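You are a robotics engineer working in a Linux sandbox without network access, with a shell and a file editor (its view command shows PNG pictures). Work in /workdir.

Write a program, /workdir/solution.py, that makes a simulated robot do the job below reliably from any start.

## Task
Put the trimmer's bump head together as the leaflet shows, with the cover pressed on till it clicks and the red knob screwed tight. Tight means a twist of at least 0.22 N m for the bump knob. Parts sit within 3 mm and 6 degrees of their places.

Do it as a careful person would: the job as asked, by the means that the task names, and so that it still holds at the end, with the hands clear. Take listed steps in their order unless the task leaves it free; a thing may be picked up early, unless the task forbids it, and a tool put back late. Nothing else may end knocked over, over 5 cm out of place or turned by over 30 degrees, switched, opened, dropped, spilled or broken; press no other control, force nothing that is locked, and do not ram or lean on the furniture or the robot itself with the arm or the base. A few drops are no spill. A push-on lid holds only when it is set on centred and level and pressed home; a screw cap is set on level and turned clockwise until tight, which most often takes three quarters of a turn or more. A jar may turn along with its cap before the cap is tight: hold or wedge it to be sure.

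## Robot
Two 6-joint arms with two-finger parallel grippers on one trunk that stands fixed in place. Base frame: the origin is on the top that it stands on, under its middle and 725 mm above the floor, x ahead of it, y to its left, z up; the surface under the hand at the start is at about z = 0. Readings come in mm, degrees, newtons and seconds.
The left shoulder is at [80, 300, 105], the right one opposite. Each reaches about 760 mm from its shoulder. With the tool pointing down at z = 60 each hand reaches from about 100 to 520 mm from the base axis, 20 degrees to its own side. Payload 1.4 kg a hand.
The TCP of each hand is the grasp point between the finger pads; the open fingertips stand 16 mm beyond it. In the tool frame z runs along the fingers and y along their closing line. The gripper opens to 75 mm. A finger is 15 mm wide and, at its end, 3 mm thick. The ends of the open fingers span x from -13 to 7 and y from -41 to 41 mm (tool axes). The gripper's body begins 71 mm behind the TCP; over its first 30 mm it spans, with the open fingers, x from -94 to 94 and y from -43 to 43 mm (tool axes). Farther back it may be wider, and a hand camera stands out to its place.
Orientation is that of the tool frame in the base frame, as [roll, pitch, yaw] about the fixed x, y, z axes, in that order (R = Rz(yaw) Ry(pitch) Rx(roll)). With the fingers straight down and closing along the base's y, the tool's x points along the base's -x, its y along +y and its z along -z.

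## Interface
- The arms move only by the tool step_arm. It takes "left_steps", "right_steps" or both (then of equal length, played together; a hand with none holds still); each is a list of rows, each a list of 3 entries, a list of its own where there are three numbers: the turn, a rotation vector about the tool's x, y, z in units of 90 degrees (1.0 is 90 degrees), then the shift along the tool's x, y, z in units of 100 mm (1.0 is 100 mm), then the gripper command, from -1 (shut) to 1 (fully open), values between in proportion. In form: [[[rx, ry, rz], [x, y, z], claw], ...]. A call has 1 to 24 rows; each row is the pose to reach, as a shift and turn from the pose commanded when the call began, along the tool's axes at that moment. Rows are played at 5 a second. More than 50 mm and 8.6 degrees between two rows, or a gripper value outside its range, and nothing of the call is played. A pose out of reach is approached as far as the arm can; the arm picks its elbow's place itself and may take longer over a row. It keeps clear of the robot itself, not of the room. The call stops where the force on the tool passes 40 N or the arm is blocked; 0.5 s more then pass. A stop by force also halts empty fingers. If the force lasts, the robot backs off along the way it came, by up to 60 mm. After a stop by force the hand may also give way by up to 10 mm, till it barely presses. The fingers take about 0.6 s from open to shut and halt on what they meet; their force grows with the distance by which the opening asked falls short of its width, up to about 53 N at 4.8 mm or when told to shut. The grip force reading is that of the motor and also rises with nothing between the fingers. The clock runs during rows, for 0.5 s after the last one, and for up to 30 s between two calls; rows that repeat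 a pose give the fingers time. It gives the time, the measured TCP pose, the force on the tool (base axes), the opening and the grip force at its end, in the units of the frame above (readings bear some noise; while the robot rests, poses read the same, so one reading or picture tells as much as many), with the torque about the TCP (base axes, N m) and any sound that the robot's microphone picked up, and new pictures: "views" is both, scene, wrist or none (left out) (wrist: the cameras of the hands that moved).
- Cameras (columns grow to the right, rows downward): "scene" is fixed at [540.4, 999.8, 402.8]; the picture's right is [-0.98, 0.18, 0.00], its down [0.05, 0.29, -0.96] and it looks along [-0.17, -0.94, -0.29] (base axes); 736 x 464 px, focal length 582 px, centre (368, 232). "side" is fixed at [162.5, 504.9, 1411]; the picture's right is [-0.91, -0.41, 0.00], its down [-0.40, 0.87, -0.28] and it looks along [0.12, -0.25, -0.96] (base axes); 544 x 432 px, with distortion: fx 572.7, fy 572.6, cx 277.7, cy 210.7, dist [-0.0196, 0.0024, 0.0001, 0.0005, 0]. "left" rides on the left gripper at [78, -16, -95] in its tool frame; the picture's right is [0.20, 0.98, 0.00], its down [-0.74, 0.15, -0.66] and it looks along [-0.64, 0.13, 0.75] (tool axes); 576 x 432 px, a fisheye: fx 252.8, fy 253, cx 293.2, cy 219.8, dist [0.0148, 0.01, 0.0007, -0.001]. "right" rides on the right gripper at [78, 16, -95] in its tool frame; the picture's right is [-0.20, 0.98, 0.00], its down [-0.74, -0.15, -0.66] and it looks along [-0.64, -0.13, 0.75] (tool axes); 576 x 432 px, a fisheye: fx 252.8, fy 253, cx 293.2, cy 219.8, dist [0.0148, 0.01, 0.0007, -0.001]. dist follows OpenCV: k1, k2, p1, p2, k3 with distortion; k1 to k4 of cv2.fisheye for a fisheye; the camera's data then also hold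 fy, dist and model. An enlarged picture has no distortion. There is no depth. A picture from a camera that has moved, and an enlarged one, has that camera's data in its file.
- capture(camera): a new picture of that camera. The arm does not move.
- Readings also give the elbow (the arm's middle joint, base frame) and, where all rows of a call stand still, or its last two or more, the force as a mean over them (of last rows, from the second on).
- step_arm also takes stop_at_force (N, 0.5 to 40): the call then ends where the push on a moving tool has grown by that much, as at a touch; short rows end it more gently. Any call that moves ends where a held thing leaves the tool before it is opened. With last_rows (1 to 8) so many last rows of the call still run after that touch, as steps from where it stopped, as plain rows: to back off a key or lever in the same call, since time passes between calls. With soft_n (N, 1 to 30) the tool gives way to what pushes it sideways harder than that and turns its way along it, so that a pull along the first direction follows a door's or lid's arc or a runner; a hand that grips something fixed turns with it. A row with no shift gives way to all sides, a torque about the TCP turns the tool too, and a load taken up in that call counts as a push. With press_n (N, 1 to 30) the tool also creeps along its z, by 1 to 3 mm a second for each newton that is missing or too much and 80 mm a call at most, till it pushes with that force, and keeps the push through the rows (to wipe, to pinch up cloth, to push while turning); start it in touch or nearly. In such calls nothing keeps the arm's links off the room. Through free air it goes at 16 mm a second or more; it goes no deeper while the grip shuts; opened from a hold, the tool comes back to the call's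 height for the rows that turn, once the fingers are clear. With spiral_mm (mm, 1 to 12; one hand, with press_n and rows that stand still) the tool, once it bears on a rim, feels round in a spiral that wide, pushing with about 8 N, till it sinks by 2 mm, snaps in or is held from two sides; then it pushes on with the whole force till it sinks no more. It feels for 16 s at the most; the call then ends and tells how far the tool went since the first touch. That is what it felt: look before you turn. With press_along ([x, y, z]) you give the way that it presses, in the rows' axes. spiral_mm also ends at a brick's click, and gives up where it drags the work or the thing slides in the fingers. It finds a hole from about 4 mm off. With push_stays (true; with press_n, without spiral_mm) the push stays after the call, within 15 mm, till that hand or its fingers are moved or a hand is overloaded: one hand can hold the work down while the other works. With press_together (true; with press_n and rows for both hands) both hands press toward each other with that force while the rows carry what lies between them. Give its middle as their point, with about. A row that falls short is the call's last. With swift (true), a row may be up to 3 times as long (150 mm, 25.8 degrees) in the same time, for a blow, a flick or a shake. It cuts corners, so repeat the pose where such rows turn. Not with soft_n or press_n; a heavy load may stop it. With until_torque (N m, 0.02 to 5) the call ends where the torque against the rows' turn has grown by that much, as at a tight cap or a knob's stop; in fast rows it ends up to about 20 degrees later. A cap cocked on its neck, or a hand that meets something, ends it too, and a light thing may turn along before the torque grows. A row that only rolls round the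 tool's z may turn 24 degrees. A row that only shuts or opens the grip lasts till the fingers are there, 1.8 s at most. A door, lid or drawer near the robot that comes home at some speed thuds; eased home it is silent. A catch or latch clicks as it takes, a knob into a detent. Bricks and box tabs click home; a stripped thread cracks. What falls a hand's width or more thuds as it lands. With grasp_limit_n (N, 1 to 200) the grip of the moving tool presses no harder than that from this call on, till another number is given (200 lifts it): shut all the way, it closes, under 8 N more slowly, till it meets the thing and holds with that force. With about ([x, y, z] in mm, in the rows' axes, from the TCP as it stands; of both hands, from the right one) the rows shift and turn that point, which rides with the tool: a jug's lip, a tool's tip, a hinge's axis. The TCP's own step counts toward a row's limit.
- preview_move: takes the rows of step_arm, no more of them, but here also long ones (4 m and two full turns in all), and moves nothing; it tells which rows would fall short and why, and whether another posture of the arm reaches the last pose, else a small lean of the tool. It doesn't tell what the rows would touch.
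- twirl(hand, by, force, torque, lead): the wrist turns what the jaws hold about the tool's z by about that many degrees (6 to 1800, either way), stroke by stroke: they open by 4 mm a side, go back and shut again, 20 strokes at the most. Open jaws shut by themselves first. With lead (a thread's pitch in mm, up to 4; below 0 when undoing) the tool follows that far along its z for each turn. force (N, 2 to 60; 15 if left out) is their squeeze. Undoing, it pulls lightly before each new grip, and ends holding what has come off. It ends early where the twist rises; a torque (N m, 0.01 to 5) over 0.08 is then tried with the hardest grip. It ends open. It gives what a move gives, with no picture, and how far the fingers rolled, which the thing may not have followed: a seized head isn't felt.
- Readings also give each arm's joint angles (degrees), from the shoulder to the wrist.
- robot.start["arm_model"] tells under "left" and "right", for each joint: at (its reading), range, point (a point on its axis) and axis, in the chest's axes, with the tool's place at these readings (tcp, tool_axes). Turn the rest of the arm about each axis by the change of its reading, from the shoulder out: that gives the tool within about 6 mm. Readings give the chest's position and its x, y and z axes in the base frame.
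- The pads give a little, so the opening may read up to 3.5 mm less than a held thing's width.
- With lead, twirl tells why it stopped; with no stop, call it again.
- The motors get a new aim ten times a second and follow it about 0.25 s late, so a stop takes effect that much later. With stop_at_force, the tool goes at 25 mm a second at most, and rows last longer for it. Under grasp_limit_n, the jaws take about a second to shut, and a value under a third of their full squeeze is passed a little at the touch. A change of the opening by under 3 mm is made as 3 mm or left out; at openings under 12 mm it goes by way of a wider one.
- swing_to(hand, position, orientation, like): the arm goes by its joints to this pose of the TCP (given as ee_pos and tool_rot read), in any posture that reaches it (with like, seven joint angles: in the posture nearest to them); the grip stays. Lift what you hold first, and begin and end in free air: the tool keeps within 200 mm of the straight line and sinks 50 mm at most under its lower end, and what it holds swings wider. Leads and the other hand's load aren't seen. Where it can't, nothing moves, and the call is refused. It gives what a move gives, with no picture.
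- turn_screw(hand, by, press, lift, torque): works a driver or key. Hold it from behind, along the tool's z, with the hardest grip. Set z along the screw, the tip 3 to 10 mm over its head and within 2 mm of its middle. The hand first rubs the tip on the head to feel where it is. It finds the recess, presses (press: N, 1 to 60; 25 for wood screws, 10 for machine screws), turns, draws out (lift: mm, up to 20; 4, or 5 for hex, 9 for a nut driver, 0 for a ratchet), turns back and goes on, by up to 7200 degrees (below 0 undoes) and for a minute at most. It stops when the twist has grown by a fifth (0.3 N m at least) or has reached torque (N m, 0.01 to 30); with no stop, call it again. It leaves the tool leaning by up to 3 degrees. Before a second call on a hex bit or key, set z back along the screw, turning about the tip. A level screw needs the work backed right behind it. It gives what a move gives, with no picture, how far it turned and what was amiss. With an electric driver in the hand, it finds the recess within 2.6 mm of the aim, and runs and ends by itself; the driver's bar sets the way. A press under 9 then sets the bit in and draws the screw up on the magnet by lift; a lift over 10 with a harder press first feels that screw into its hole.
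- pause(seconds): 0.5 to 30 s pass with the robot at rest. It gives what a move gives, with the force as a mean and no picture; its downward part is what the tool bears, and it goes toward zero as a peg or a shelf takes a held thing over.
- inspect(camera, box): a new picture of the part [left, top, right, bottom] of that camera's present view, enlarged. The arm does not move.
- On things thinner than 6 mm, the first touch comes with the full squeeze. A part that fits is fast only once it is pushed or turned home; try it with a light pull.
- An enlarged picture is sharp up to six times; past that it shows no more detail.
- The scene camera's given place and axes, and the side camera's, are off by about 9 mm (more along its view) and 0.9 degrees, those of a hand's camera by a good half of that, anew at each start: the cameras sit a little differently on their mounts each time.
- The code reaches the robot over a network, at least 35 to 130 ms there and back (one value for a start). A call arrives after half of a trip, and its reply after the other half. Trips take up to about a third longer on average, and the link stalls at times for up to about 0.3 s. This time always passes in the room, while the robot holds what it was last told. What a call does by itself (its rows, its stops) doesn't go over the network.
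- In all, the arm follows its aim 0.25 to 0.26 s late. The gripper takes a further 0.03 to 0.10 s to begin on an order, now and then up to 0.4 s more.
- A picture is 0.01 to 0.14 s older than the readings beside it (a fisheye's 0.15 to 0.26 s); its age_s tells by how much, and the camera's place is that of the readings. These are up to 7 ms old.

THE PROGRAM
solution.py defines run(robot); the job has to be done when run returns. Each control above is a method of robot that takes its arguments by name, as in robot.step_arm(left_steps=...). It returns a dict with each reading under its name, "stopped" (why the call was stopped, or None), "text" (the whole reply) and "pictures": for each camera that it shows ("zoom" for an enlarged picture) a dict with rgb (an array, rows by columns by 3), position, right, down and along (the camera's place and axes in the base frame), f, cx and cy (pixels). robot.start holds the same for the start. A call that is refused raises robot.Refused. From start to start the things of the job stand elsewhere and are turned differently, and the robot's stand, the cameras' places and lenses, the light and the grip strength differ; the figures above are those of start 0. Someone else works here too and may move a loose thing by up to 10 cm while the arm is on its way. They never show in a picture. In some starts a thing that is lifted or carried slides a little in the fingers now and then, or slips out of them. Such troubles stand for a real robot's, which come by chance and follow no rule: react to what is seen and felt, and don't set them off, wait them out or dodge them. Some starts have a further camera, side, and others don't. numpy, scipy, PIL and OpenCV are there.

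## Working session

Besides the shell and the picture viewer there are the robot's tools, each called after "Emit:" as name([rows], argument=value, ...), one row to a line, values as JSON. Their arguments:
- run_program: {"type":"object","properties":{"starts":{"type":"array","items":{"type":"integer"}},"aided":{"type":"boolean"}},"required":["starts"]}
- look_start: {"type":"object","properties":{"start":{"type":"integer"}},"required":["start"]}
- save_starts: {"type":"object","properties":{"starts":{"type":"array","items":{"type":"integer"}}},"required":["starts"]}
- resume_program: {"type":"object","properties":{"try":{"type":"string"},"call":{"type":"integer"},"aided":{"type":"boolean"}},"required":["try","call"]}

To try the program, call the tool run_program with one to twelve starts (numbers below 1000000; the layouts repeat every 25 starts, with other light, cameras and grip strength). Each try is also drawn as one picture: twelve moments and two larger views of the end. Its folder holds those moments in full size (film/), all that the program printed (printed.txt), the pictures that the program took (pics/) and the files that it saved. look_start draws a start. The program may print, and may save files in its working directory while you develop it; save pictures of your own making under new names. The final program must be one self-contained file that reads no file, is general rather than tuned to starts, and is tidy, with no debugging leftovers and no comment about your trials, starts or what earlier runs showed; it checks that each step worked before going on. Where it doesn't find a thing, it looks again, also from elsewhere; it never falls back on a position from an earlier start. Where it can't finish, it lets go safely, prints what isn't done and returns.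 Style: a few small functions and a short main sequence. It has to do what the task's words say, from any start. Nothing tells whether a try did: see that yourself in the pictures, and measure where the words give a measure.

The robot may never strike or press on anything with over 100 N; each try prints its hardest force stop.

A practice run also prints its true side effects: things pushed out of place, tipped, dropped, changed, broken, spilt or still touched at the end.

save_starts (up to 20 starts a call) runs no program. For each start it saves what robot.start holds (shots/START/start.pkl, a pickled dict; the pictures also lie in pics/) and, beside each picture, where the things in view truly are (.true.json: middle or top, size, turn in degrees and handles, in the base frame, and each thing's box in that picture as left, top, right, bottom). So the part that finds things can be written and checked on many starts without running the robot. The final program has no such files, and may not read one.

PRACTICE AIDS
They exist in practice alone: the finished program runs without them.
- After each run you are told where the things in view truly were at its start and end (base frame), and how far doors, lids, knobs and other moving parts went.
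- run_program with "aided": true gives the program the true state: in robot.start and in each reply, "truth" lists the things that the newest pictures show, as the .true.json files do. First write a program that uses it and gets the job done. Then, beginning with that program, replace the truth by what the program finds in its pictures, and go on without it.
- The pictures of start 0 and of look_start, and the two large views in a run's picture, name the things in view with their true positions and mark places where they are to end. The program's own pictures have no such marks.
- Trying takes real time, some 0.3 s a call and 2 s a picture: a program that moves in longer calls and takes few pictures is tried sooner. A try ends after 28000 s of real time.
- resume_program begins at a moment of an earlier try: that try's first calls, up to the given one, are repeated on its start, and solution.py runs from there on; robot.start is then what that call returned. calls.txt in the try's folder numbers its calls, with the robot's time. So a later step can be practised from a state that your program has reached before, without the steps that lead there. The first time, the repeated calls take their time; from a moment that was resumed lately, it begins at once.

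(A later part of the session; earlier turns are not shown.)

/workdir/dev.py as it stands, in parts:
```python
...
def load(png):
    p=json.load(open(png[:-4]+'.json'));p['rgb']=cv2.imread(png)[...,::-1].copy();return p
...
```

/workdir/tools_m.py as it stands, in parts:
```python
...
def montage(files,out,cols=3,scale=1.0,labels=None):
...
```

```bash
cd /workdir && cat mdl.py && cat mot.py && cat solution.py && cat t5.py
```

```text
from vis import *
HD=dict(px=75,py=65,pz=12.6,sx=63,sy=53,sz=14.6,sr=4,ro=42.9,ri=38.95,rim=80,slotz=64,sw=5.77,bot=44.2,floor=48,sq=5.1,sqlo=69,sqhi=93,col=7.5,stud=4.14,top=116.3,tr=2.85)
def housing(d=HD):
    globals().update(d)
    xo,xi=np.sqrt(ro**2-sw**2),np.sqrt(ri**2-sw**2)
    def cut(e): return e[abs(e[:,1])>7.5]
    E=[cut(ring(ro,rim,96)),cut(ring(ri,rim,96)),ring(ro,bot,48),ring(tr,top,12),
       quartered(line((xo,sw,slotz),(xo,sw,rim),6),line((xi,sw,slotz),(xi,sw,rim),6),line((xi,sw,rim),(xo,sw,rim),3),line((xo,sw,slotz),(ro,0,slotz),2),line((xi,sw,slotz),(ri,0,slotz),2),
         line((px,0,pz),(px,py,pz),8),line((0,py,pz),(px,py,pz),8),ring(sr,sz,8,sx,sy),line((px,0,0),(px,py,0),4),line((0,py,0),(px,py,0),4),
         line((sq,sq,sqlo),(sq,sq,sqhi),8),line((sq,0,sqhi),(sq,sq,sqhi),2),line((0,sq,sqhi),(sq,sq,sqhi),2))]
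    def inside(p):
        return (in_tube(p,ri+.1,ro-.1,bot,rim)&~in_box(p,50,sw+.1,slotz,99)|in_tube(p,0,ro-.1,bot,floor)|in_box(p,px,py,0,pz)|in_tube(p,0,col,0,sqlo)|in_box(p,sq,sq,0,sqhi)|in_tube(p,0,stud-.1,0,top-.5))
    return Shape(E,[(ro,bot,rim,8),(stud,96,115,6)],inside)
def show(pic,shape,pose,others=(),scale=1,img=None,col=(0,255,0)):
    im=cv2.resize(np.ascontiguousarray(pic.rgb[...,::-1]),None,fx=scale,fy=scale,interpolation=cv2.INTER_CUBIC) if img is None else img
    e,_=visible_edges(pic,shape,pose,others)
    if len(e):
      px_,n=drawn(pic,e,pose)
      for p,nn in zip(px_,n):
        t=np.array([-nn[1],nn[0]])*1.5;c=(p+.5)*scale-.5
        cv2.line(im,tuple(((c-t)*16).astype(int)),tuple(((c+t)*16).astype(int)),col,1,cv2.LINE_AA,4)
    return im
def slid(pic,shape,pose,shift):
    mid=carry(pose,shape.edges[:,:3].mean(0));goal=pic.project(mid)+shift;p=mid.copy()
    for _ in range(5):
        a=pic.project(p);J=np.array([pic.project(p+d)-a for d in np.eye(3)[:2]]).T
        p[:2]+=np.linalg.solve(J,goal-a)
    return nudged(pose,np.r_[p-mid,0,0,0])
def fitdims(build,dims,items,free,spread,iters=4,reach=0.5):
    from scipy.optimize import least_squares
    dims=dict(dims)
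    for it in range(iters):
        sh=build(dims);obs=[]
        for k,(pic,pose,oth) in enumerate(items):
            pose,sc,_=refine(pic,sh,pose,spread,oth,reaches=(reach*2,reach,reach));items[k]=(pic,pose,oth)
            e,keep=visible_edges(pic,sh,pose,oth);px_,n=drawn(pic,e,pose);s=pic.scale(carry(pose,e[:,:3].mean(0)))
            o,st=nearest_edges(pic,px_,n,max(1,reach*s));obs.append((keep,px_+o[:,None]*n,n,st,s))
        def res(x):
            d=dict(dims);d.update(zip(free,x[:len(free)]));sh=build(d);r=[(x[:len(free)]-[dims[k] for k in free])*0.03]
            for k,((pic,pose,oth),(keep,tp,n,st,s)) in enumerate(zip(items,obs)):
                dl=x[len(free)+6*k:][:6];P=nudged(pose,dl);e=sh.outline(carry(inv(P),pic.pose[:3,3]))[keep]
                r+=[((pic.project(carry(P,e[:,:3]))-tp)*n).sum(1)*st/max(s**.5*2,1),dl/spread*0.1]
            return np.concatenate(r)
        x=least_squares(res,np.r_[[dims[k] for k in free],np.zeros(6*len(items))],loss='cauchy',f_scale=0.12,x_scale=np.r_[np.ones(len(free)),np.tile([1,1,1,.01,.01,.01],len(items))],max_nfev=15).x
        dims.update(zip(free,x[:len(free)]))
        for k,(pic,pose,oth) in enumerate(items): items[k]=(pic,nudged(pose,x[len(free)+6*k:][:6]),oth)
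    print({k:round(float(v),2) for k,v in dims.items()})
    return dims

def gripper(opening):
    half = opening / 2
    edges = np.vstack([line((6.8, 3.12, 15.4), (7.0, 7.82, -11.6), 14), line((7.0, 7.82, -11.6), (7.15, 15.67, -30.6), 12),
                       line((2.5, 0, 15), (-4.65, 0, 15), 8), line((-4.65, 0, 15), (-37.3, 0.86, -22.6), 16),
                       line((6.8, 0.3, 16.2), (6.8, 2.8, 16.2), 3)]) + (0, half, 0, 0, 0, 0)
    return Shape([edges, edges * (1, -1, 1, 1, -1, 1)], [], lambda p: np.zeros(p.shape[:-1], bool))

def hand_solid(opening, m=0.7):
    def inside(p):
        x, y, up = p[..., 0], abs(p[..., 1]) - opening / 2, 16 - p[..., 2]
        finger = (y > -m) & (y < 3 + m + np.maximum(0.175 * up, 0.415 * up - 6.6)) & (x < 7 + m) & (x > -4.5 - m - 0.87 * up) & (up > -m)
        return (finger & (up < 72)) | ((up > 68) & (up < 105) & (x < 12) & (x > -95) & (y < 32))
    return Shape([np.zeros((0, 6))], [], inside)
def calibrate_mount(data,mount,width):
    p=Picture(data,mount);sh=gripper(width)
    s,P,shift=search(p,sh,[frame(mount[:3,2]*z) for z in range(-18,19,3)],16,grain=.7)[0]
    P[:3,3]+=mount[:3,:2]@shift/p.scale(np.zeros(3))
    P,sc,_=refine(p,sh,P,np.array([8,8,8,.004,.004,.004]))
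    return inv(P)@mount,sc,P
from vis import *
DOWN = np.diag([-1.0, 1.0, -1.0])
JOINTS = [0, 1, 3, 4, 5, 6]
LEVER = np.array([1, 1, 1, 200, 200, 200])

def pointing(place, heading, tilt=0.0, roll=0.0):
    """A tool pose: fingers down, leaning by tilt toward heading, then rolled about the fingers."""
    return frame(place, turn((0, 0, heading)) @ turn((0, -tilt, 0)) @ turn((0, 0, roll)) @ DOWN)

class Arm:
    def __init__(self, robot, side):
        self.robot, self.side = robot, side
        model, chest = robot.start["arm_model"][side], np.array(robot.start["chest position"])
        self.zero = np.radians(model["at"])[JOINTS]
        self.low, self.high = np.radians(model["range"])[JOINTS].T
        self.points = np.array(model["point"])[JOINTS] + chest
        self.axes = np.array(model["axis"])[JOINTS]
        self.axes /= np.linalg.norm(self.axes, axis=1)[:, None]
        self.tool = frame(model["tcp"] + chest, Rotation.from_matrix(np.array(model["tool_axes"]).T).as_matrix())
        self.error = np.zeros(6)
        self.opening = 75.0
        self.note(robot.start)
        self.aim = self.joints.copy()
        self.lens = robot.start["pictures"][side]
        self.mount = inv(self.hand()) @ Picture(self.lens).pose

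    def chain(self, joints):
        """The tool pose, and the place and direction of each joint."""
        pose, places, axes = np.eye(4), [], []
        for point, axis, angle in zip(self.points, self.axes, joints - self.zero):
            places.append(pose[:3, :3] @ point + pose[:3, 3])
            axes.append(pose[:3, :3] @ axis)
            swing = turn(axis * angle)
            pose = pose @ frame(point - swing @ point, swing)
        return pose @ self.tool, np.array(places), np.array(axes)

    def pose_at(self, joints):
        return self.chain(joints)[0]

    def solve(self, goal, seed, slack=0.3):
        """The joint angles near seed that give this pose, whatever the joints' ends; None if there are none."""
        joints = seed.copy()
        for _ in range(30):
            pose, places, axes = self.chain(joints)
            miss = gap(pose, goal) * LEVER
            if np.abs(miss).max() < 0.01:
                return joints
            rates = np.c_[np.cross(axes, pose[:3, 3] - places), axes].T * LEVER[:, None]
            step = np.linalg.solve(rates.T @ rates + 4 * np.eye(6), rates.T @ miss)
            joints = joints + step * min(1, 0.5 / np.abs(step).max())
        return None

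    def note(self, reply):
        self.reply = reply
        axes = Rotation.from_euler("xyz", reply[self.side + "_tool_rot"], degrees=True).as_matrix()
        self.joints = self.solve(frame(reply[self.side + "_ee_pos"], axes), np.radians(reply[self.side + "_joint angles"])[JOINTS])
        self.width = reply[self.side + "_width"]

    def hand(self):
        return self.pose_at(self.joints + self.error)

    def play(self, path, **options):
        """Commands these joint angles, one to a row."""
        for first in range(0, len(path), 24):
            back, sag = inv(self.pose_at(self.aim)), self.aim - self.joints
            moves = [back @ self.pose_at(joints) for joints in path[first:first + 24]]
            rows = [[list(rotvec(m) / (np.pi / 2)), list(m[:3, 3] / 100), self.opening / 37.5 - 1] for m in moves]
            self.note(self.robot.step_arm(**{self.side + "_steps": rows}, **options))
            self.aim = path[first:first + 24][-1]
            if self.reply["stopped"] or any("out of reach" in key for key in self.reply):
                print('!!',self.side,self.reply["stopped"],[(k,v) for k,v in self.reply.items() if 'out of reach' in k])
                self.aim = self.joints + sag
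                return False
        return True

    def swing(self, joints, pace=30.0):
        goal = joints - self.error
        trace = [self.pose_at(self.aim + (goal - self.aim) * k / 8) for k in range(9)]
        steps = np.array([gap(a, b) for a, b in zip(trace, trace[1:])])
        rows = int(8 * max(np.linalg.norm(steps[:, :3], axis=1).max() / pace, np.linalg.norm(steps[:, 3:], axis=1).max() / 0.12)) + 1
        return self.play([self.aim + (goal - self.aim) * k / rows for k in [*range(1, rows + 1), rows]])

    def polar(self, bearing, reach, z, tilt, roll=0):
        bearing = np.radians(bearing) * (-1 if self.side == "left" else 1)
        place = self.points[0] * (1, 1, 0) + (reach * np.cos(bearing), reach * np.sin(bearing), z)
        return pointing(place, bearing, np.radians(tilt), np.radians(roll) * (-1 if self.side == "left" else 1))

    def reach(self, pose, margin=2.0):
        offset = pose[:2, 3] - self.points[0, :2]
        bearing = np.arctan2(offset[1], offset[0])
        seed = np.array([bearing * self.axes[0, 2], 0.4, 1.35, 1.2, np.pi / 2, 0])
        seed[5] = -wrap(np.arctan2(-pose[0, 1], pose[1, 1]) - bearing) * -np.sign(self.axes[5, 2])
        joints = self.solve(pose, seed)
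        if joints is not None and np.all((joints - self.error > self.low + np.radians(margin)) & (joints - self.error < self.high - np.radians(margin))):
            return joints

    def view(self):
        return Picture(self.lens, self.hand() @ self.mount)

    def picture(self):
        data=self.robot.capture(camera=self.side)["pictures"][self.side]
        return self.keep(data)

    def keep(self,data):
        p=Picture(data, self.hand() @ self.mount)
        LOG.append(dict(side=self.side,data=data,joints=self.joints.copy(),aim=self.aim.copy(),error=self.error.copy(),width=self.width,mount=self.mount.copy(),tag=TAG[0],truth=self.reply.get('truth')))
        return p

    def close_up(self, point, radius):
        view = self.view()
        middle, half = view.project(point), radius * view.scale(point)
        box = np.r_[np.maximum(middle - half, 0), np.minimum(middle + half, view.size)]
        data = self.robot.inspect(camera=self.side, box=[int(v) for v in box])["pictures"]["zoom"]
        return self.keep(data)
LOG=[];TAG=['']
import sys; sys.path.insert(0,'/workdir')
from mot import *
import pickle,os
def run(robot):
    n=int(os.getcwd().split('start')[-1])
    arms=[Arm(robot,s) for s in ('left','right')]
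    H=pickle.load(open('/workdir/tmp/housings.pkl','rb'))[n%25];C=np.array([H[0],H[1],50])
    def go(a,P,tag=None):
        q=a.reach(P)
        if q is None: print('no reach',a.side,P[:3,3].round());return False
        return a.swing(q)
    for a in arms:
        h=a.hand();o=h[:2,3]-a.points[0,:2];b=np.degrees(np.arctan2(o[1],o[0]))*(-1 if a.side=='left' else 1)
        go(a,a.polar(b,np.hypot(*o)-10,max(h[2,3],160),10));go(a,a.polar(b,200,220,20));go(a,a.polar(0,200,220,20))
        TAG[0]='fing'
        for w,r in ((75,60),(30,36),(0,28)):
            a.opening=w;a.play([a.aim]*5);a.close_up(carry(a.hand(),(0,0,-5)),r)
    for a in arms:
        TAG[0]='survey'
        for b,r,z,t,ro in ((10,200,220,20,0),(55,220,230,20,0),(60,150,150,0,0),(85,220,230,20,0),(35,230,270,30,100),(70,230,270,30,100),(20,230,270,30,-100)):
            go(a,a.polar(b,r,z,t,ro));a.picture()
        TAG[0]='cal';a.opening=75
        o=C[:2]-a.points[0,:2];b=np.degrees(np.arctan2(o[1],o[0]))*(-1 if a.side=='left' else 1);R=np.hypot(*o)
        for db,dr,z,t,ro in ((0,-120,200,20,0),(15,-100,180,15,-50),(-15,-100,180,15,50),(0,-60,160,10,0),(0,-30,170,15,70),(0,-30,170,15,-70),(0,-130,150,0,0),(0,-40,160,25,0),(0,-120,200,20,0)):
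            P=a.polar(b+db,float(np.clip(R+dr,130,340)),z,t,ro)
            if go(a,P) and a.view().covers(a.view().project(C),30): a.close_up(C,95)
        go(a,a.polar(0,200,220,20))
    pickle.dump((LOG,robot.start),open('log.pkl','wb'))
from mdl import *
from mot import Arm
import pickle,glob,sys
from scipy.optimize import least_squares
np.set_printoptions(precision=1,suppress=True,linewidth=170)
out=pickle.load(open('tmp/cal.pkl','rb'))
for n,obs in out.items():
    class R: start=pickle.load(open(f'shots/{n}/start.pkl','rb'))
    A={s:Arm(R,s) for s in ('left','right')};obs=[o for o in obs if o['sc']>.3]
    def errs(x):
        H=upright(x[0],x[1],0,x[2]);r=[]
        for o in obs:
            k=3+9*(o['side']=='right');P=A[o['side']].pose_at(o['joints']+x[k:k+6])@o['M']@frame(axes=turn(x[k+6:k+9]))@o['rel']
            r.append(gap(nudged(H,np.array([0,0,60,0,0,0.])),P@frame((0,0,60))))
        return np.array(r)
    def res(x):
        r=errs(x);return np.concatenate([np.linalg.cholesky(np.linalg.inv(np.linalg.inv(o['I']+1e-6*np.eye(6))+np.diag([1,1,1,.005,.005,.005])**2)).T@e for o,e in zip(obs,r)]+[x[3:]/np.tile([.04]*6+[.008]*3,2)])
    x=least_squares(res,np.r_[obs[0]['P'][:2,3],yaw_of(obs[0]['P']),np.zeros(18)],loss='soft_l1').x
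    e=errs(x);e[:,3:]=np.degrees(e[:,3:])
    print(n,x[:2],np.degrees(x[2:3]),np.degrees(x[3:12]),np.degrees(x[12:]),'rms',np.sqrt((e**2).mean(0)))
    if n in (11,):
        for o,r in zip(obs,e): print('   ',o['side'],np.degrees(o['joints']).round(),r)
```

View /workdir/start0/pics/000_scene.png

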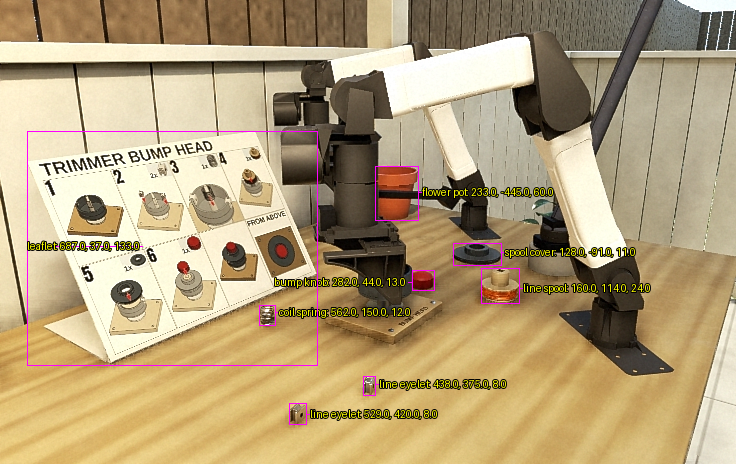

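```bash
cd /workdir && cat tools_m.py && cat dev.py | head -40 && ls runs runs/007_start0 && cat shots/0/pics/000_scene.true.json | head -60; python3 -c "
import pickle
print(pickle.load(open('tmp/housings.pkl','rb')))"
```

```text
import sys,cv2,numpy as np
def montage(files,out,cols=3,scale=1.0,labels=None):
    ims=[cv2.imread(f) if isinstance(f,str) else f for f in files]
    ims=[cv2.resize(i,None,fx=scale,fy=scale,interpolation=cv2.INTER_AREA if scale<1 else cv2.INTER_CUBIC) for i in ims]
    h=max(i.shape[0] for i in ims);w=max(i.shape[1] for i in ims)
    rows=(len(ims)+cols-1)//cols
    M=np.zeros((rows*h,cols*w,3),np.uint8)
    for k,i in enumerate(ims):
        r,c=divmod(k,cols);M[r*h:r*h+i.shape[0],c*w:c*w+i.shape[1]]=i
        l=labels[k] if labels else (files[k][-28:] if isinstance(files[k],str) else str(k))
        cv2.putText(M,l,(c*w+3,r*h+14),0,0.45,(0,0,0),3);cv2.putText(M,l,(c*w+3,r*h+14),0,0.45,(0,255,255),1)
    cv2.imwrite(out,M)
if __name__=='__main__':
    montage(sys.argv[4:],sys.argv[1],int(sys.argv[2]),float(sys.argv[3]))
def grid(rgb,box,out,scale=3,step=20):
    x0,y0,x1,y1=box
    im=cv2.resize(np.ascontiguousarray(rgb[y0:y1,x0:x1,::-1]),None,fx=scale,fy=scale,interpolation=cv2.INTER_CUBIC)
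    for x in range((x0//step+1)*step,x1,step):
        X=int((x-x0+.5)*scale);cv2.putText(im,str(x),(X-12,12),0,0.4,(255,0,0),1)
        for y in range((y0//step+1)*step,y1,step): cv2.circle(im,(X,int((y-y0+.5)*scale)),1,(255,0,255),-1)
    for y in range((y0//step+1)*step,y1,step): cv2.putText(im,str(y),(0,int((y-y0+.5)*scale)+4),0,0.4,(255,0,0),1)
    if out: cv2.imwrite(out,im)
    return im
import numpy as np, json, cv2, pickle, glob
from scipy.spatial.transform import Rotation as Rot
def rv(v): return Rot.from_rotvec(v).as_matrix()
def lg(R): return Rot.from_matrix(R).as_rotvec()
DOWN=np.diag([-1.,1,-1])
def pose(yaw,tilt=0,side=0): return rv([0,0,np.radians(yaw)])@rv([0,-np.radians(tilt),0])@rv([np.radians(side),0,0])@DOWN
class Cam:
    def __init__(s,p):
        s.p=np.array(p['position'],float);s.R=Rot.from_matrix(np.array([p['right'],p['down'],p['along']],float).T).as_matrix()
        s.f=p['f'];s.fy=p.get('fy',s.f);s.cx=p['cx'];s.cy=p['cy'];s.model=p.get('model');s.dist=p.get('dist');s.rgb=p.get('rgb')
    def pix(s,c):
        c=np.asarray(c,float);x=c[...,0];y=c[...,1];z=c[...,2]
        if s.model=='fisheye':
            r=np.hypot(x,y)+1e-9;t=np.arctan2(r,z);k=s.dist;t2=t*t
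            d=t*(1+t2*(k[0]+t2*(k[1]+t2*(k[2]+t2*k[3]))))/r;u=x*d;v=y*d
        else:
            u=x/z;v=y/z
            if s.model:
                r2=u*u+v*v;k=s.dist;d=1+r2*(k[0]+r2*k[1]);u=u*d;v=v*d
        return np.stack([s.f*u+s.cx,s.fy*v+s.cy],-1)
    def proj(s,P): return s.pix((np.asarray(P,float)-s.p)@s.R)
    def ray(s,u,v):
        x=(u-s.cx)/s.f;y=(v-s.cy)/s.fy
        if s.model=='fisheye':
            r=np.hypot(x,y);t=r;k=s.dist
            for i in range(8): t2=t*t;t=r/(1+t2*(k[0]+t2*(k[1]+t2*(k[2]+t2*k[3]))))
            return s.R@np.array([x/r*np.sin(t),y/r*np.sin(t),np.cos(t)])
        return s.R@np.array([x,y,1])
    def at(s,u,v,z):
        d=s.ray(u,v);return s.p+d*(z-s.p[2])/d[2]
def load(png):
    p=json.load(open(png[:-4]+'.json'));p['rgb']=cv2.imread(png)[...,::-1].copy();return p
class Arm:
    def __init__(s,robot,side,log=None):
        s.robot=robot;s.side=side;s.r=robot.start;s.grip=1;s.log=log if log is not None else []
        s.cp,s.cR=s.read();s.cp=s.cp+[2,2,6];s.cR=rv([0,-0.03,0])@s.cR
        s.fish=robot.start['pictures'][side]
    def read(s):
        return np.array(s.r[s.side+'_ee_pos']),Rot.from_euler('xyz',s.r[s.side+'_tool_rot'],degrees=True).as_matrix()
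    def cmd(s,p,R,hold=1,step=25,**kw):
runs:
003_start0
004_start0
005_start11
006_start0
007_start0
008_start0
008_start10
008_start11
008_start14
008_start16
008_start2
008_start22
008_start5
008_start7

runs/007_start0:
calls.txt
film
film.png
log.pkl
pics
printed.txt
solution.py
{"time_s": 0.0, "things": [{"name": "line eyelet", "centre": [529.0, 420.0, 8.0], "size": [12.0, 18.0, 16.0], "yaw": -40.0, "tilt": 0, "foot_top_z": [0.0, 16.0], "box": [289, 403, 306, 424]}, {"name": "line eyelet", "centre": [438.0, 375.0, 8.0], "size": [12.0, 18.0, 16.0], "yaw": -25.0, "tilt": 0, "foot_top_z": [0.0, 16.0], "box": [363, 376, 375, 395]}, {"name": "coil spring", "centre": [562.0, 150.0, 12.0], "size": [22.0, 22.0, 24.0], "yaw": 115.0, "tilt": 0, "foot_top_z": [0.0, 24.0], "box": [259, 305, 275, 325]}, {"name": "line spool", "centre": [160.0, 114.0, 24.0], "size": [62.0, 62.0, 47.0], "yaw": -54.0, "tilt": 0, "foot_top_z": [0.0, 47.0], "box": [481, 268, 519, 303]}, {"name": "spool cover", "centre": [128.0, -91.0, 11.0], "size": [98.0, 98.0, 22.0], "yaw": -47.0, "tilt": 0, "foot_top_z": [0.0, 23.0], "box": [453, 243, 501, 265]}, {"name": "bump knob", "centre": [282.0, 44.0, 13.0], "size": [42.0, 42.0, 26.0], "yaw": 31.0, "tilt": 0, "foot_top_z": [0.0, 26.0], "box": [412, 270, 434, 290]}, {"name": "flower pot", "centre": [346.0, -375.0, 37.0], "size": [80.0, 80.0, 74.0], "yaw": -135.0, "tilt": 0, "foot_top_z": [0.0, 74.0]}, {"name": "flower pot", "centre": [233.0, -445.0, 60.0], "size": [130.0, 130.0, 120.0], "yaw": -135.0, "tilt": 0, "foot_top_z": [0.0, 120.0], "box": [375, 166, 418, 220]}, {"name": "leaflet", "centre": [687.0, 37.0, 133.0], "size": [420.0, 193.0, 265.0], "yaw": -137.0, "tilt": 0, "foot_top_z": [0.0, 265.0], "box": [27, 131, 317, 365]}]}{0: (np.float64(371.4570181744683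), np.float64(171.20189837717865), np.float64(0.7946195163247379)), 1: (np.float64(412.9095315389209), np.float64(125.73129833315917), np.float64(0.7788826519344759)), 2: (np.float64(240.35823924685747), np.float64(280.9444971094512), np.float64(1.5702710477545552)), 3: (np.float64(366.7019159233496), np.float64(78.39763572818251), np.float64(0.7931022657290878)), 4: (np.float64(324.15023364361394), np.float64(58.123467855782884), np.float64(0.7815046192160224)), 5: (np.float64(417.2771284779025), np.float64(130.63961431386338), np.float64(0.7842529778041112)), 6: (np.float64(348.38001945818286), np.float64(74.25460556437555), np.float64(1.56693847136718)), 7: (np.float64(224.67926846350505), np.float64(271.4147252120702), np.float64(1.591280242178044)), 8: (np.float64(415.42854736067636), np.float64(128.52799634669415), np.float64(0.8149225312739783)), 9: (np.float64(317.724016887826), np.float64(91.96620751232875), np.float64(0.7904209025874243)), 10: (np.float64(378.3424268502503), np.float64(-105.41355213727626), np.float64(0.002869516934316563)), 11: (np.float64(241.29543337733372), np.float64(83.44646539192588), np.float64(1.5698437184315335)), 12: (np.float64(281.26632666647316), np.float64(136.279540775046), np.float64(0.7938746802894491)), 13: (np.float64(329.7400663177074), np.float64(-51.4805171925118), np.float64(2.3538831378863123)), 14: (np.float64(348.7491646513663), np.float64(168.65712610592243), np.float64(1.5731939972406275)), 15: (np.float64(395.5846917748231), np.float64(92.0475089710657), np.float64(0.7951125138492091)), 16: (np.float64(323.34795175461744), np.float64(-52.87280843370608), np.float64(2.356493345700192)), 17: (np.float64(387.0012111874933), np.float64(165.6605556940184), np.float64(0.7806260857128138)), 18: (np.float64(391.37146989835276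), np.float64(-109.8257990876176), np.float64(2.368119440754505)), 19: (np.float64(380.2281725840245), np.float64(157.43997844791227), np.float64(0.7930311711893546)), 20: (np.float64(359.34281523456826), np.float64(170.96977660106853), np.float64(0.7613384936364)), 21: (np.float64(375.59359245069913), np.float64(114.6543872698152), np.float64(0.790232714572105)), 22: (np.float64(375.24355450492635), np.float64(96.55193725612939), np.float64(-0.0008747461139561411)), 23: (np.float64(348.5545619946472), np.float64(77.85549433781325), np.float64(1.5686335238771716)), 24: (np.float64(382.3126812674351), np.float64(195.27415037915927), np.float64(0.8114354641859409))}
```

```bash
cd /workdir && ls runs/007_start0/pics runs/003_start0/pics runs/004_start0/pics | head -120; python3 -c "
import pickle
L=pickle.load(open('runs/007_start0/log.pkl','rb'))
print(type(L),len(L))
for i,e in enumerate(L): print(i, type(e), (list(e.keys()) if isinstance(e,dict) else [type(x) for x in e]))
" | head -40
```

```text
runs/003_start0/pics:
000_left.json
000_left.png
000_right.json
000_right.png
000_scene.json
000_scene.png
000_side.json
000_side.png
001_zoom.json
001_zoom.png
002_zoom.json
002_zoom.png
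003_zoom.json
003_zoom.png
004_zoom.json
004_zoom.png
005_zoom.json
005_zoom.png
006_zoom.json
006_zoom.png
007_zoom.json
007_zoom.png
008_zoom.json
008_zoom.png
009_zoom.json
009_zoom.png
010_zoom.json
010_zoom.png
011_zoom.json
011_zoom.png
012_zoom.json
012_zoom.png
013_zoom.json
013_zoom.png
014_zoom.json
014_zoom.png

runs/004_start0/pics:
000_left.json
000_left.png
000_right.json
000_right.png
000_scene.json
000_scene.png
000_side.json
000_side.png
001_left.json
001_left.png
001_scene.json
001_scene.png
003_left.json
003_left.png
005_zoom.json
005_zoom.png

runs/007_start0/pics:
000_left.json
000_left.png
000_right.json
000_right.png
000_scene.json
000_scene.png
000_side.json
000_side.png
002_zoom.json
002_zoom.png
003_zoom.json
003_zoom.png
004_zoom.json
004_zoom.png
005_zoom.json
005_zoom.png
006_zoom.json
006_zoom.png
007_zoom.json
007_zoom.png
008_zoom.json
008_zoom.png
009_left.json
009_left.png
010_zoom.json
010_zoom.png
013_left.json
013_left.png
014_zoom.json
014_zoom.png
015_zoom.json
015_zoom.png
017_zoom.json
017_zoom.png
020_zoom.json
020_zoom.png
022_zoom.json
022_zoom.png
025_zoom.json
025_zoom.png
027_zoom.json
027_zoom.png
030_zoom.json
030_zoom.png
032_zoom.json
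032_zoom.png
036_zoom.json
036_zoom.png
038_zoom.json
038_zoom.png
041_zoom.json
041_zoom.png
045_zoom.json
045_zoom.png
048_zoom.json
048_zoom.png
053_zoom.json
053_zoom.png
<class 'list'> 25
0 <class 'dict'> ['pic', 'cam', 'tag', 'truth', 'read']
1 <class 'dict'> ['pic', 'cam', 'tag', 'truth', 'read']
2 <class 'dict'> ['pic', 'cam', 'tag', 'truth', 'read']
3 <class 'dict'> ['pic', 'cam', 'tag', 'truth', 'read']
4 <class 'dict'> ['pic', 'cam', 'tag', 'truth', 'read']
5 <class 'dict'> ['pic', 'cam', 'tag', 'truth', 'read']
6 <class 'dict'> ['pic', 'cam', 'tag', 'truth', 'read']
7 <class 'dict'> ['pic', 'cam', 'tag', 'truth', 'read']
8 <class 'dict'> ['pic', 'cam', 'tag', 'truth', 'read']
9 <class 'dict'> ['pic', 'cam', 'tag', 'truth', 'read']
10 <class 'dict'> ['pic', 'cam', 'tag', 'truth', 'read']
11 <class 'dict'> ['pic', 'cam', 'tag', 'truth', 'read']
12 <class 'dict'> ['pic', 'cam', 'tag', 'truth', 'read']
13 <class 'dict'> ['pic', 'cam', 'tag', 'truth', 'read']
14 <class 'dict'> ['pic', 'cam', 'tag', 'truth', 'read']
15 <class 'dict'> ['pic', 'cam', 'tag', 'truth', 'read']
16 <class 'dict'> ['pic', 'cam', 'tag', 'truth', 'read']
17 <class 'dict'> ['pic', 'cam', 'tag', 'truth', 'read']
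18 <class 'dict'> ['pic', 'cam', 'tag', 'truth', 'read']
19 <class 'dict'> ['pic', 'cam', 'tag', 'truth', 'read']
20 <class 'dict'> ['pic', 'cam', 'tag', 'truth', 'read']
21 <class 'dict'> ['pic', 'cam', 'tag', 'truth', 'read']
22 <class 'dict'> ['pic', 'cam', 'tag', 'truth', 'read']
23 <class 'dict'> ['pic', 'cam', 'tag', 'truth', 'read']
24 <class 'dict'> ['pic', 'cam', 'tag', 'truth', 'read']
```

```bash
cd /workdir && python3 -c "
import pickle,cv2,numpy as np
from tools_m import montage
L=pickle.load(open('runs/007_start0/log.pkl','rb'))
ims=[np.ascontiguousarray(L[i]['pic']['rgb'][...,::-1]) for i in (1,2,3,4,5,22,23,24,21)]
montage(ims,'tmp/m.png',3,0.8,[str(L[i]['tag']) for i in (1,2,3,4,5,22,23,24,21)])
"; python3 tools_m.py tmp/m2.png 3 0.7 runs/003_start0/pics/00[1-9]_zoom.png
```

```text
(no output)
```

View /workdir/tmp/m.png

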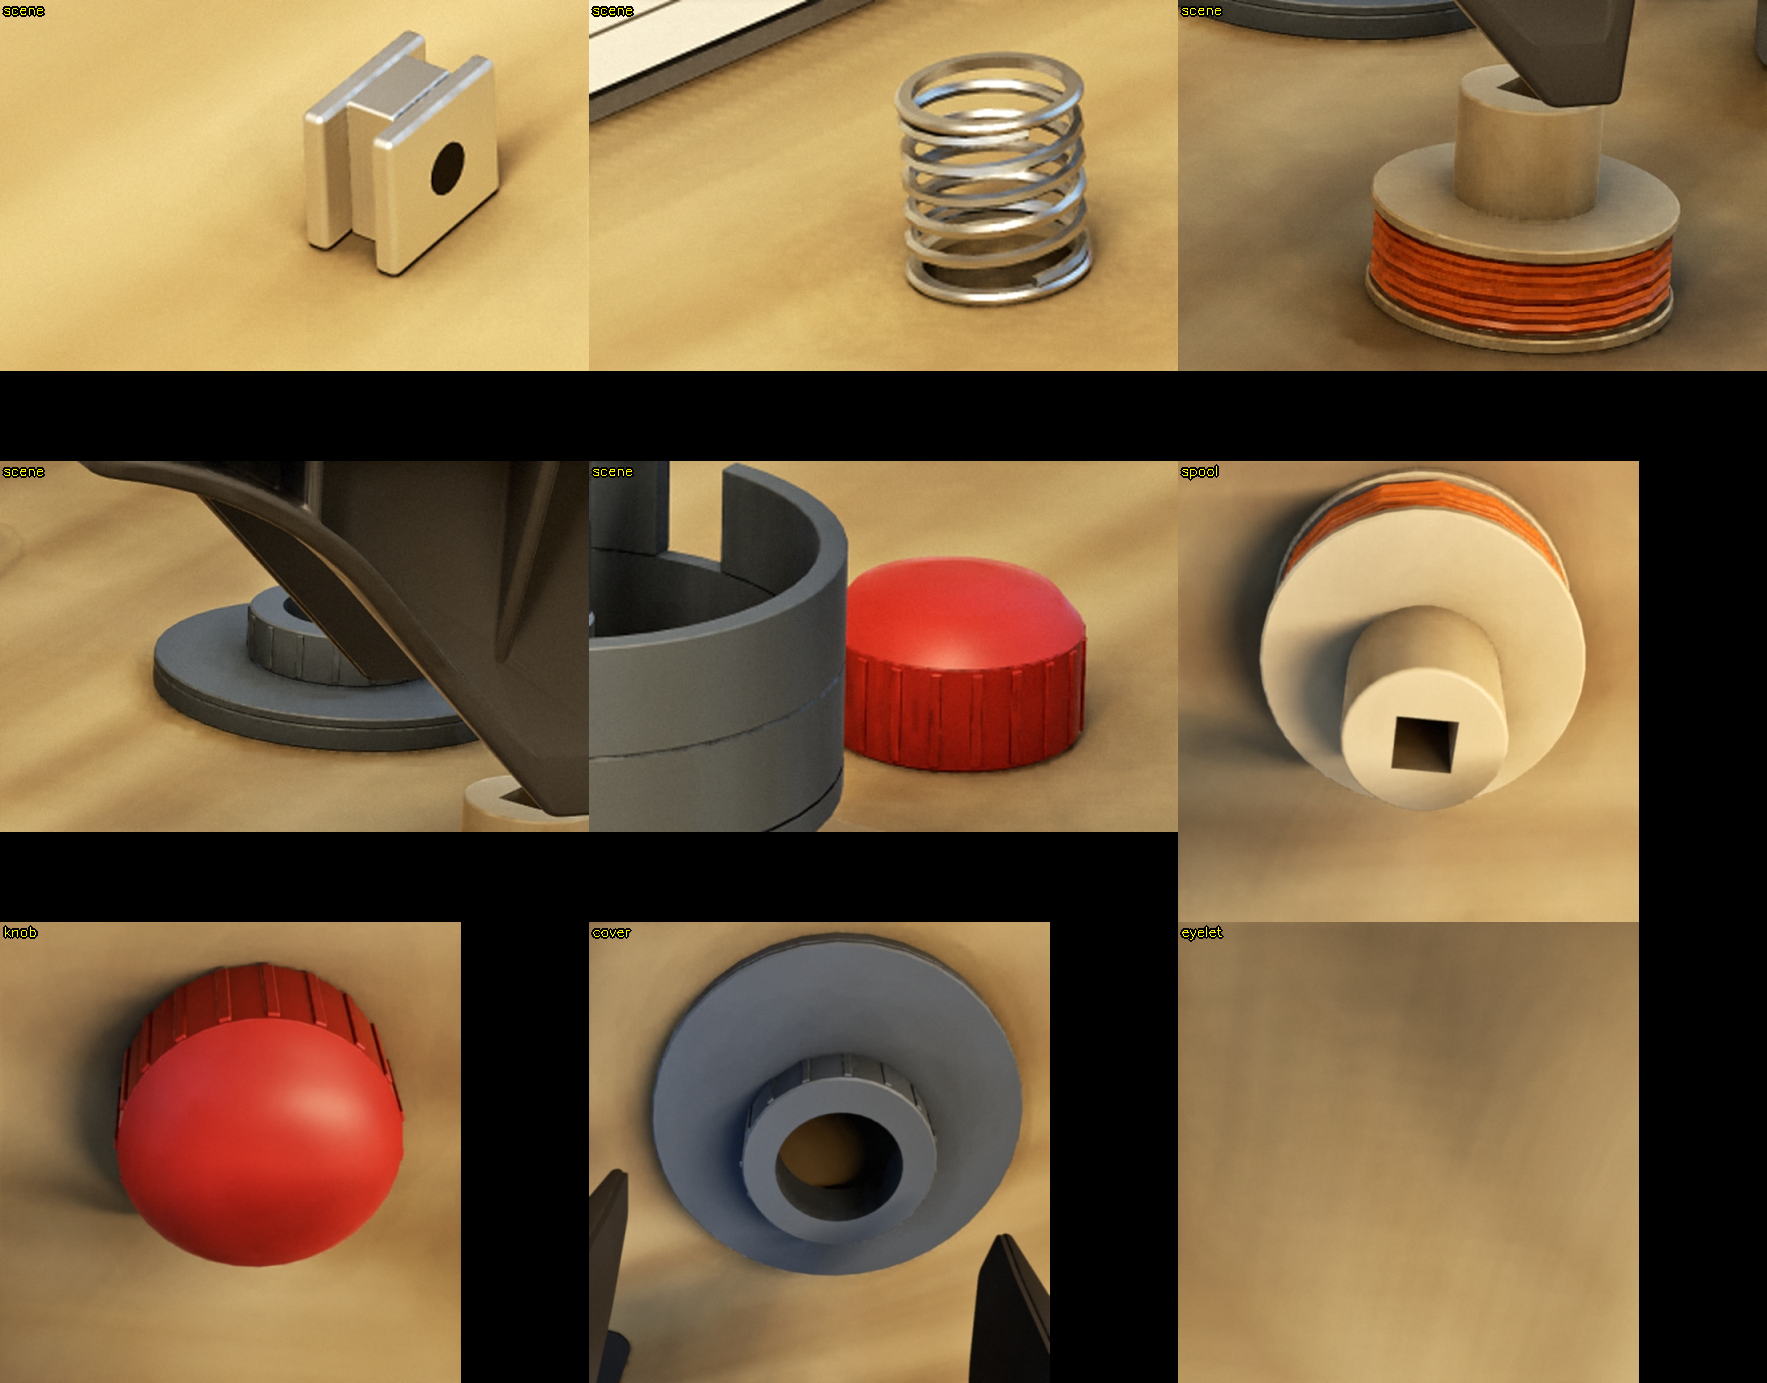

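View /workdir/tmp/m2.png

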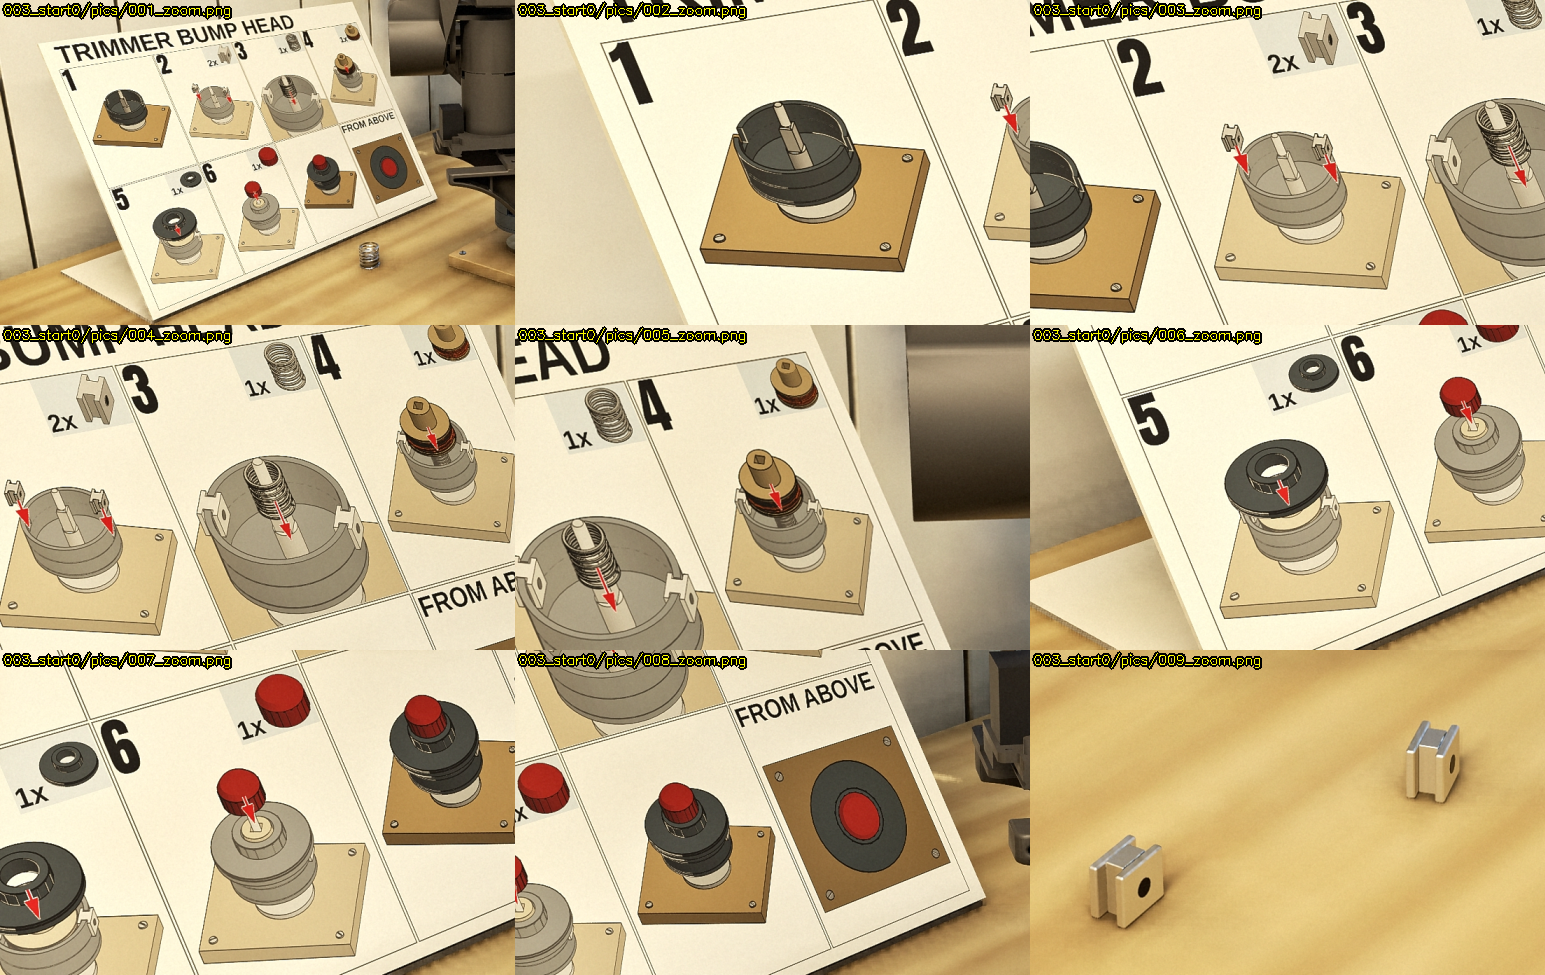

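```bash
cd /workdir && python3 -c "
import pickle,cv2,numpy as np
from tools_m import montage
ims=[];lab=[]
for n in (0,5,16):
    L,S=pickle.load(open(f'runs/008_start{n}/log.pkl','rb'))
    E=[e for e in L if e['tag']=='survey']
    for k in (0,1,4,8): ims.append(np.ascontiguousarray(E[k]['data']['rgb'][...,::-1]));lab.append(f'{n} {k}')
montage(ims,'tmp/m.png',4,0.85,lab)
print(S['arm_model']['left'])
"
```

```text
{'at': [0.45, 4.76, 0.0, 99.65, 76.7, 89.82, 0.54], 'range': [[-148.0, 173.0], [-88.0, 118.0], [0.0, 0.0], [2.0, 175.0], [-88.0, 88.0], [2.0, 178.0], [-118.0, 118.0]], 'point': [[60.0, 300.0, -40.9], [80.0, 299.8, 0.0], [80.0, 299.8, 0.0], [101.9, 299.6, 263.1], [354.1, 297.7, 260.2], [392.2, 297.4, 185.5], [352.0, 297.6, 151.0]], 'axis': [[0.0, 0.0, -1.0], [0.0078, 1.0, 0.0], [0.0, 0.0, 0.0], [0.0078, 1.0, 0.0], [0.0078, 1.0, 0.0], [0.9998, -0.0078, -0.0194], [0.0195, 0.0029, 0.9998]], 'slides': [False, False, False, False, False, False, False], 'tcp': [305.5, 297.1, 20.8], 'tool_axes': [[-0.9998, -0.0016, 0.0195], [-0.0016, 1.0, -0.0029], [-0.0195, -0.0029, -0.9998]]}
```

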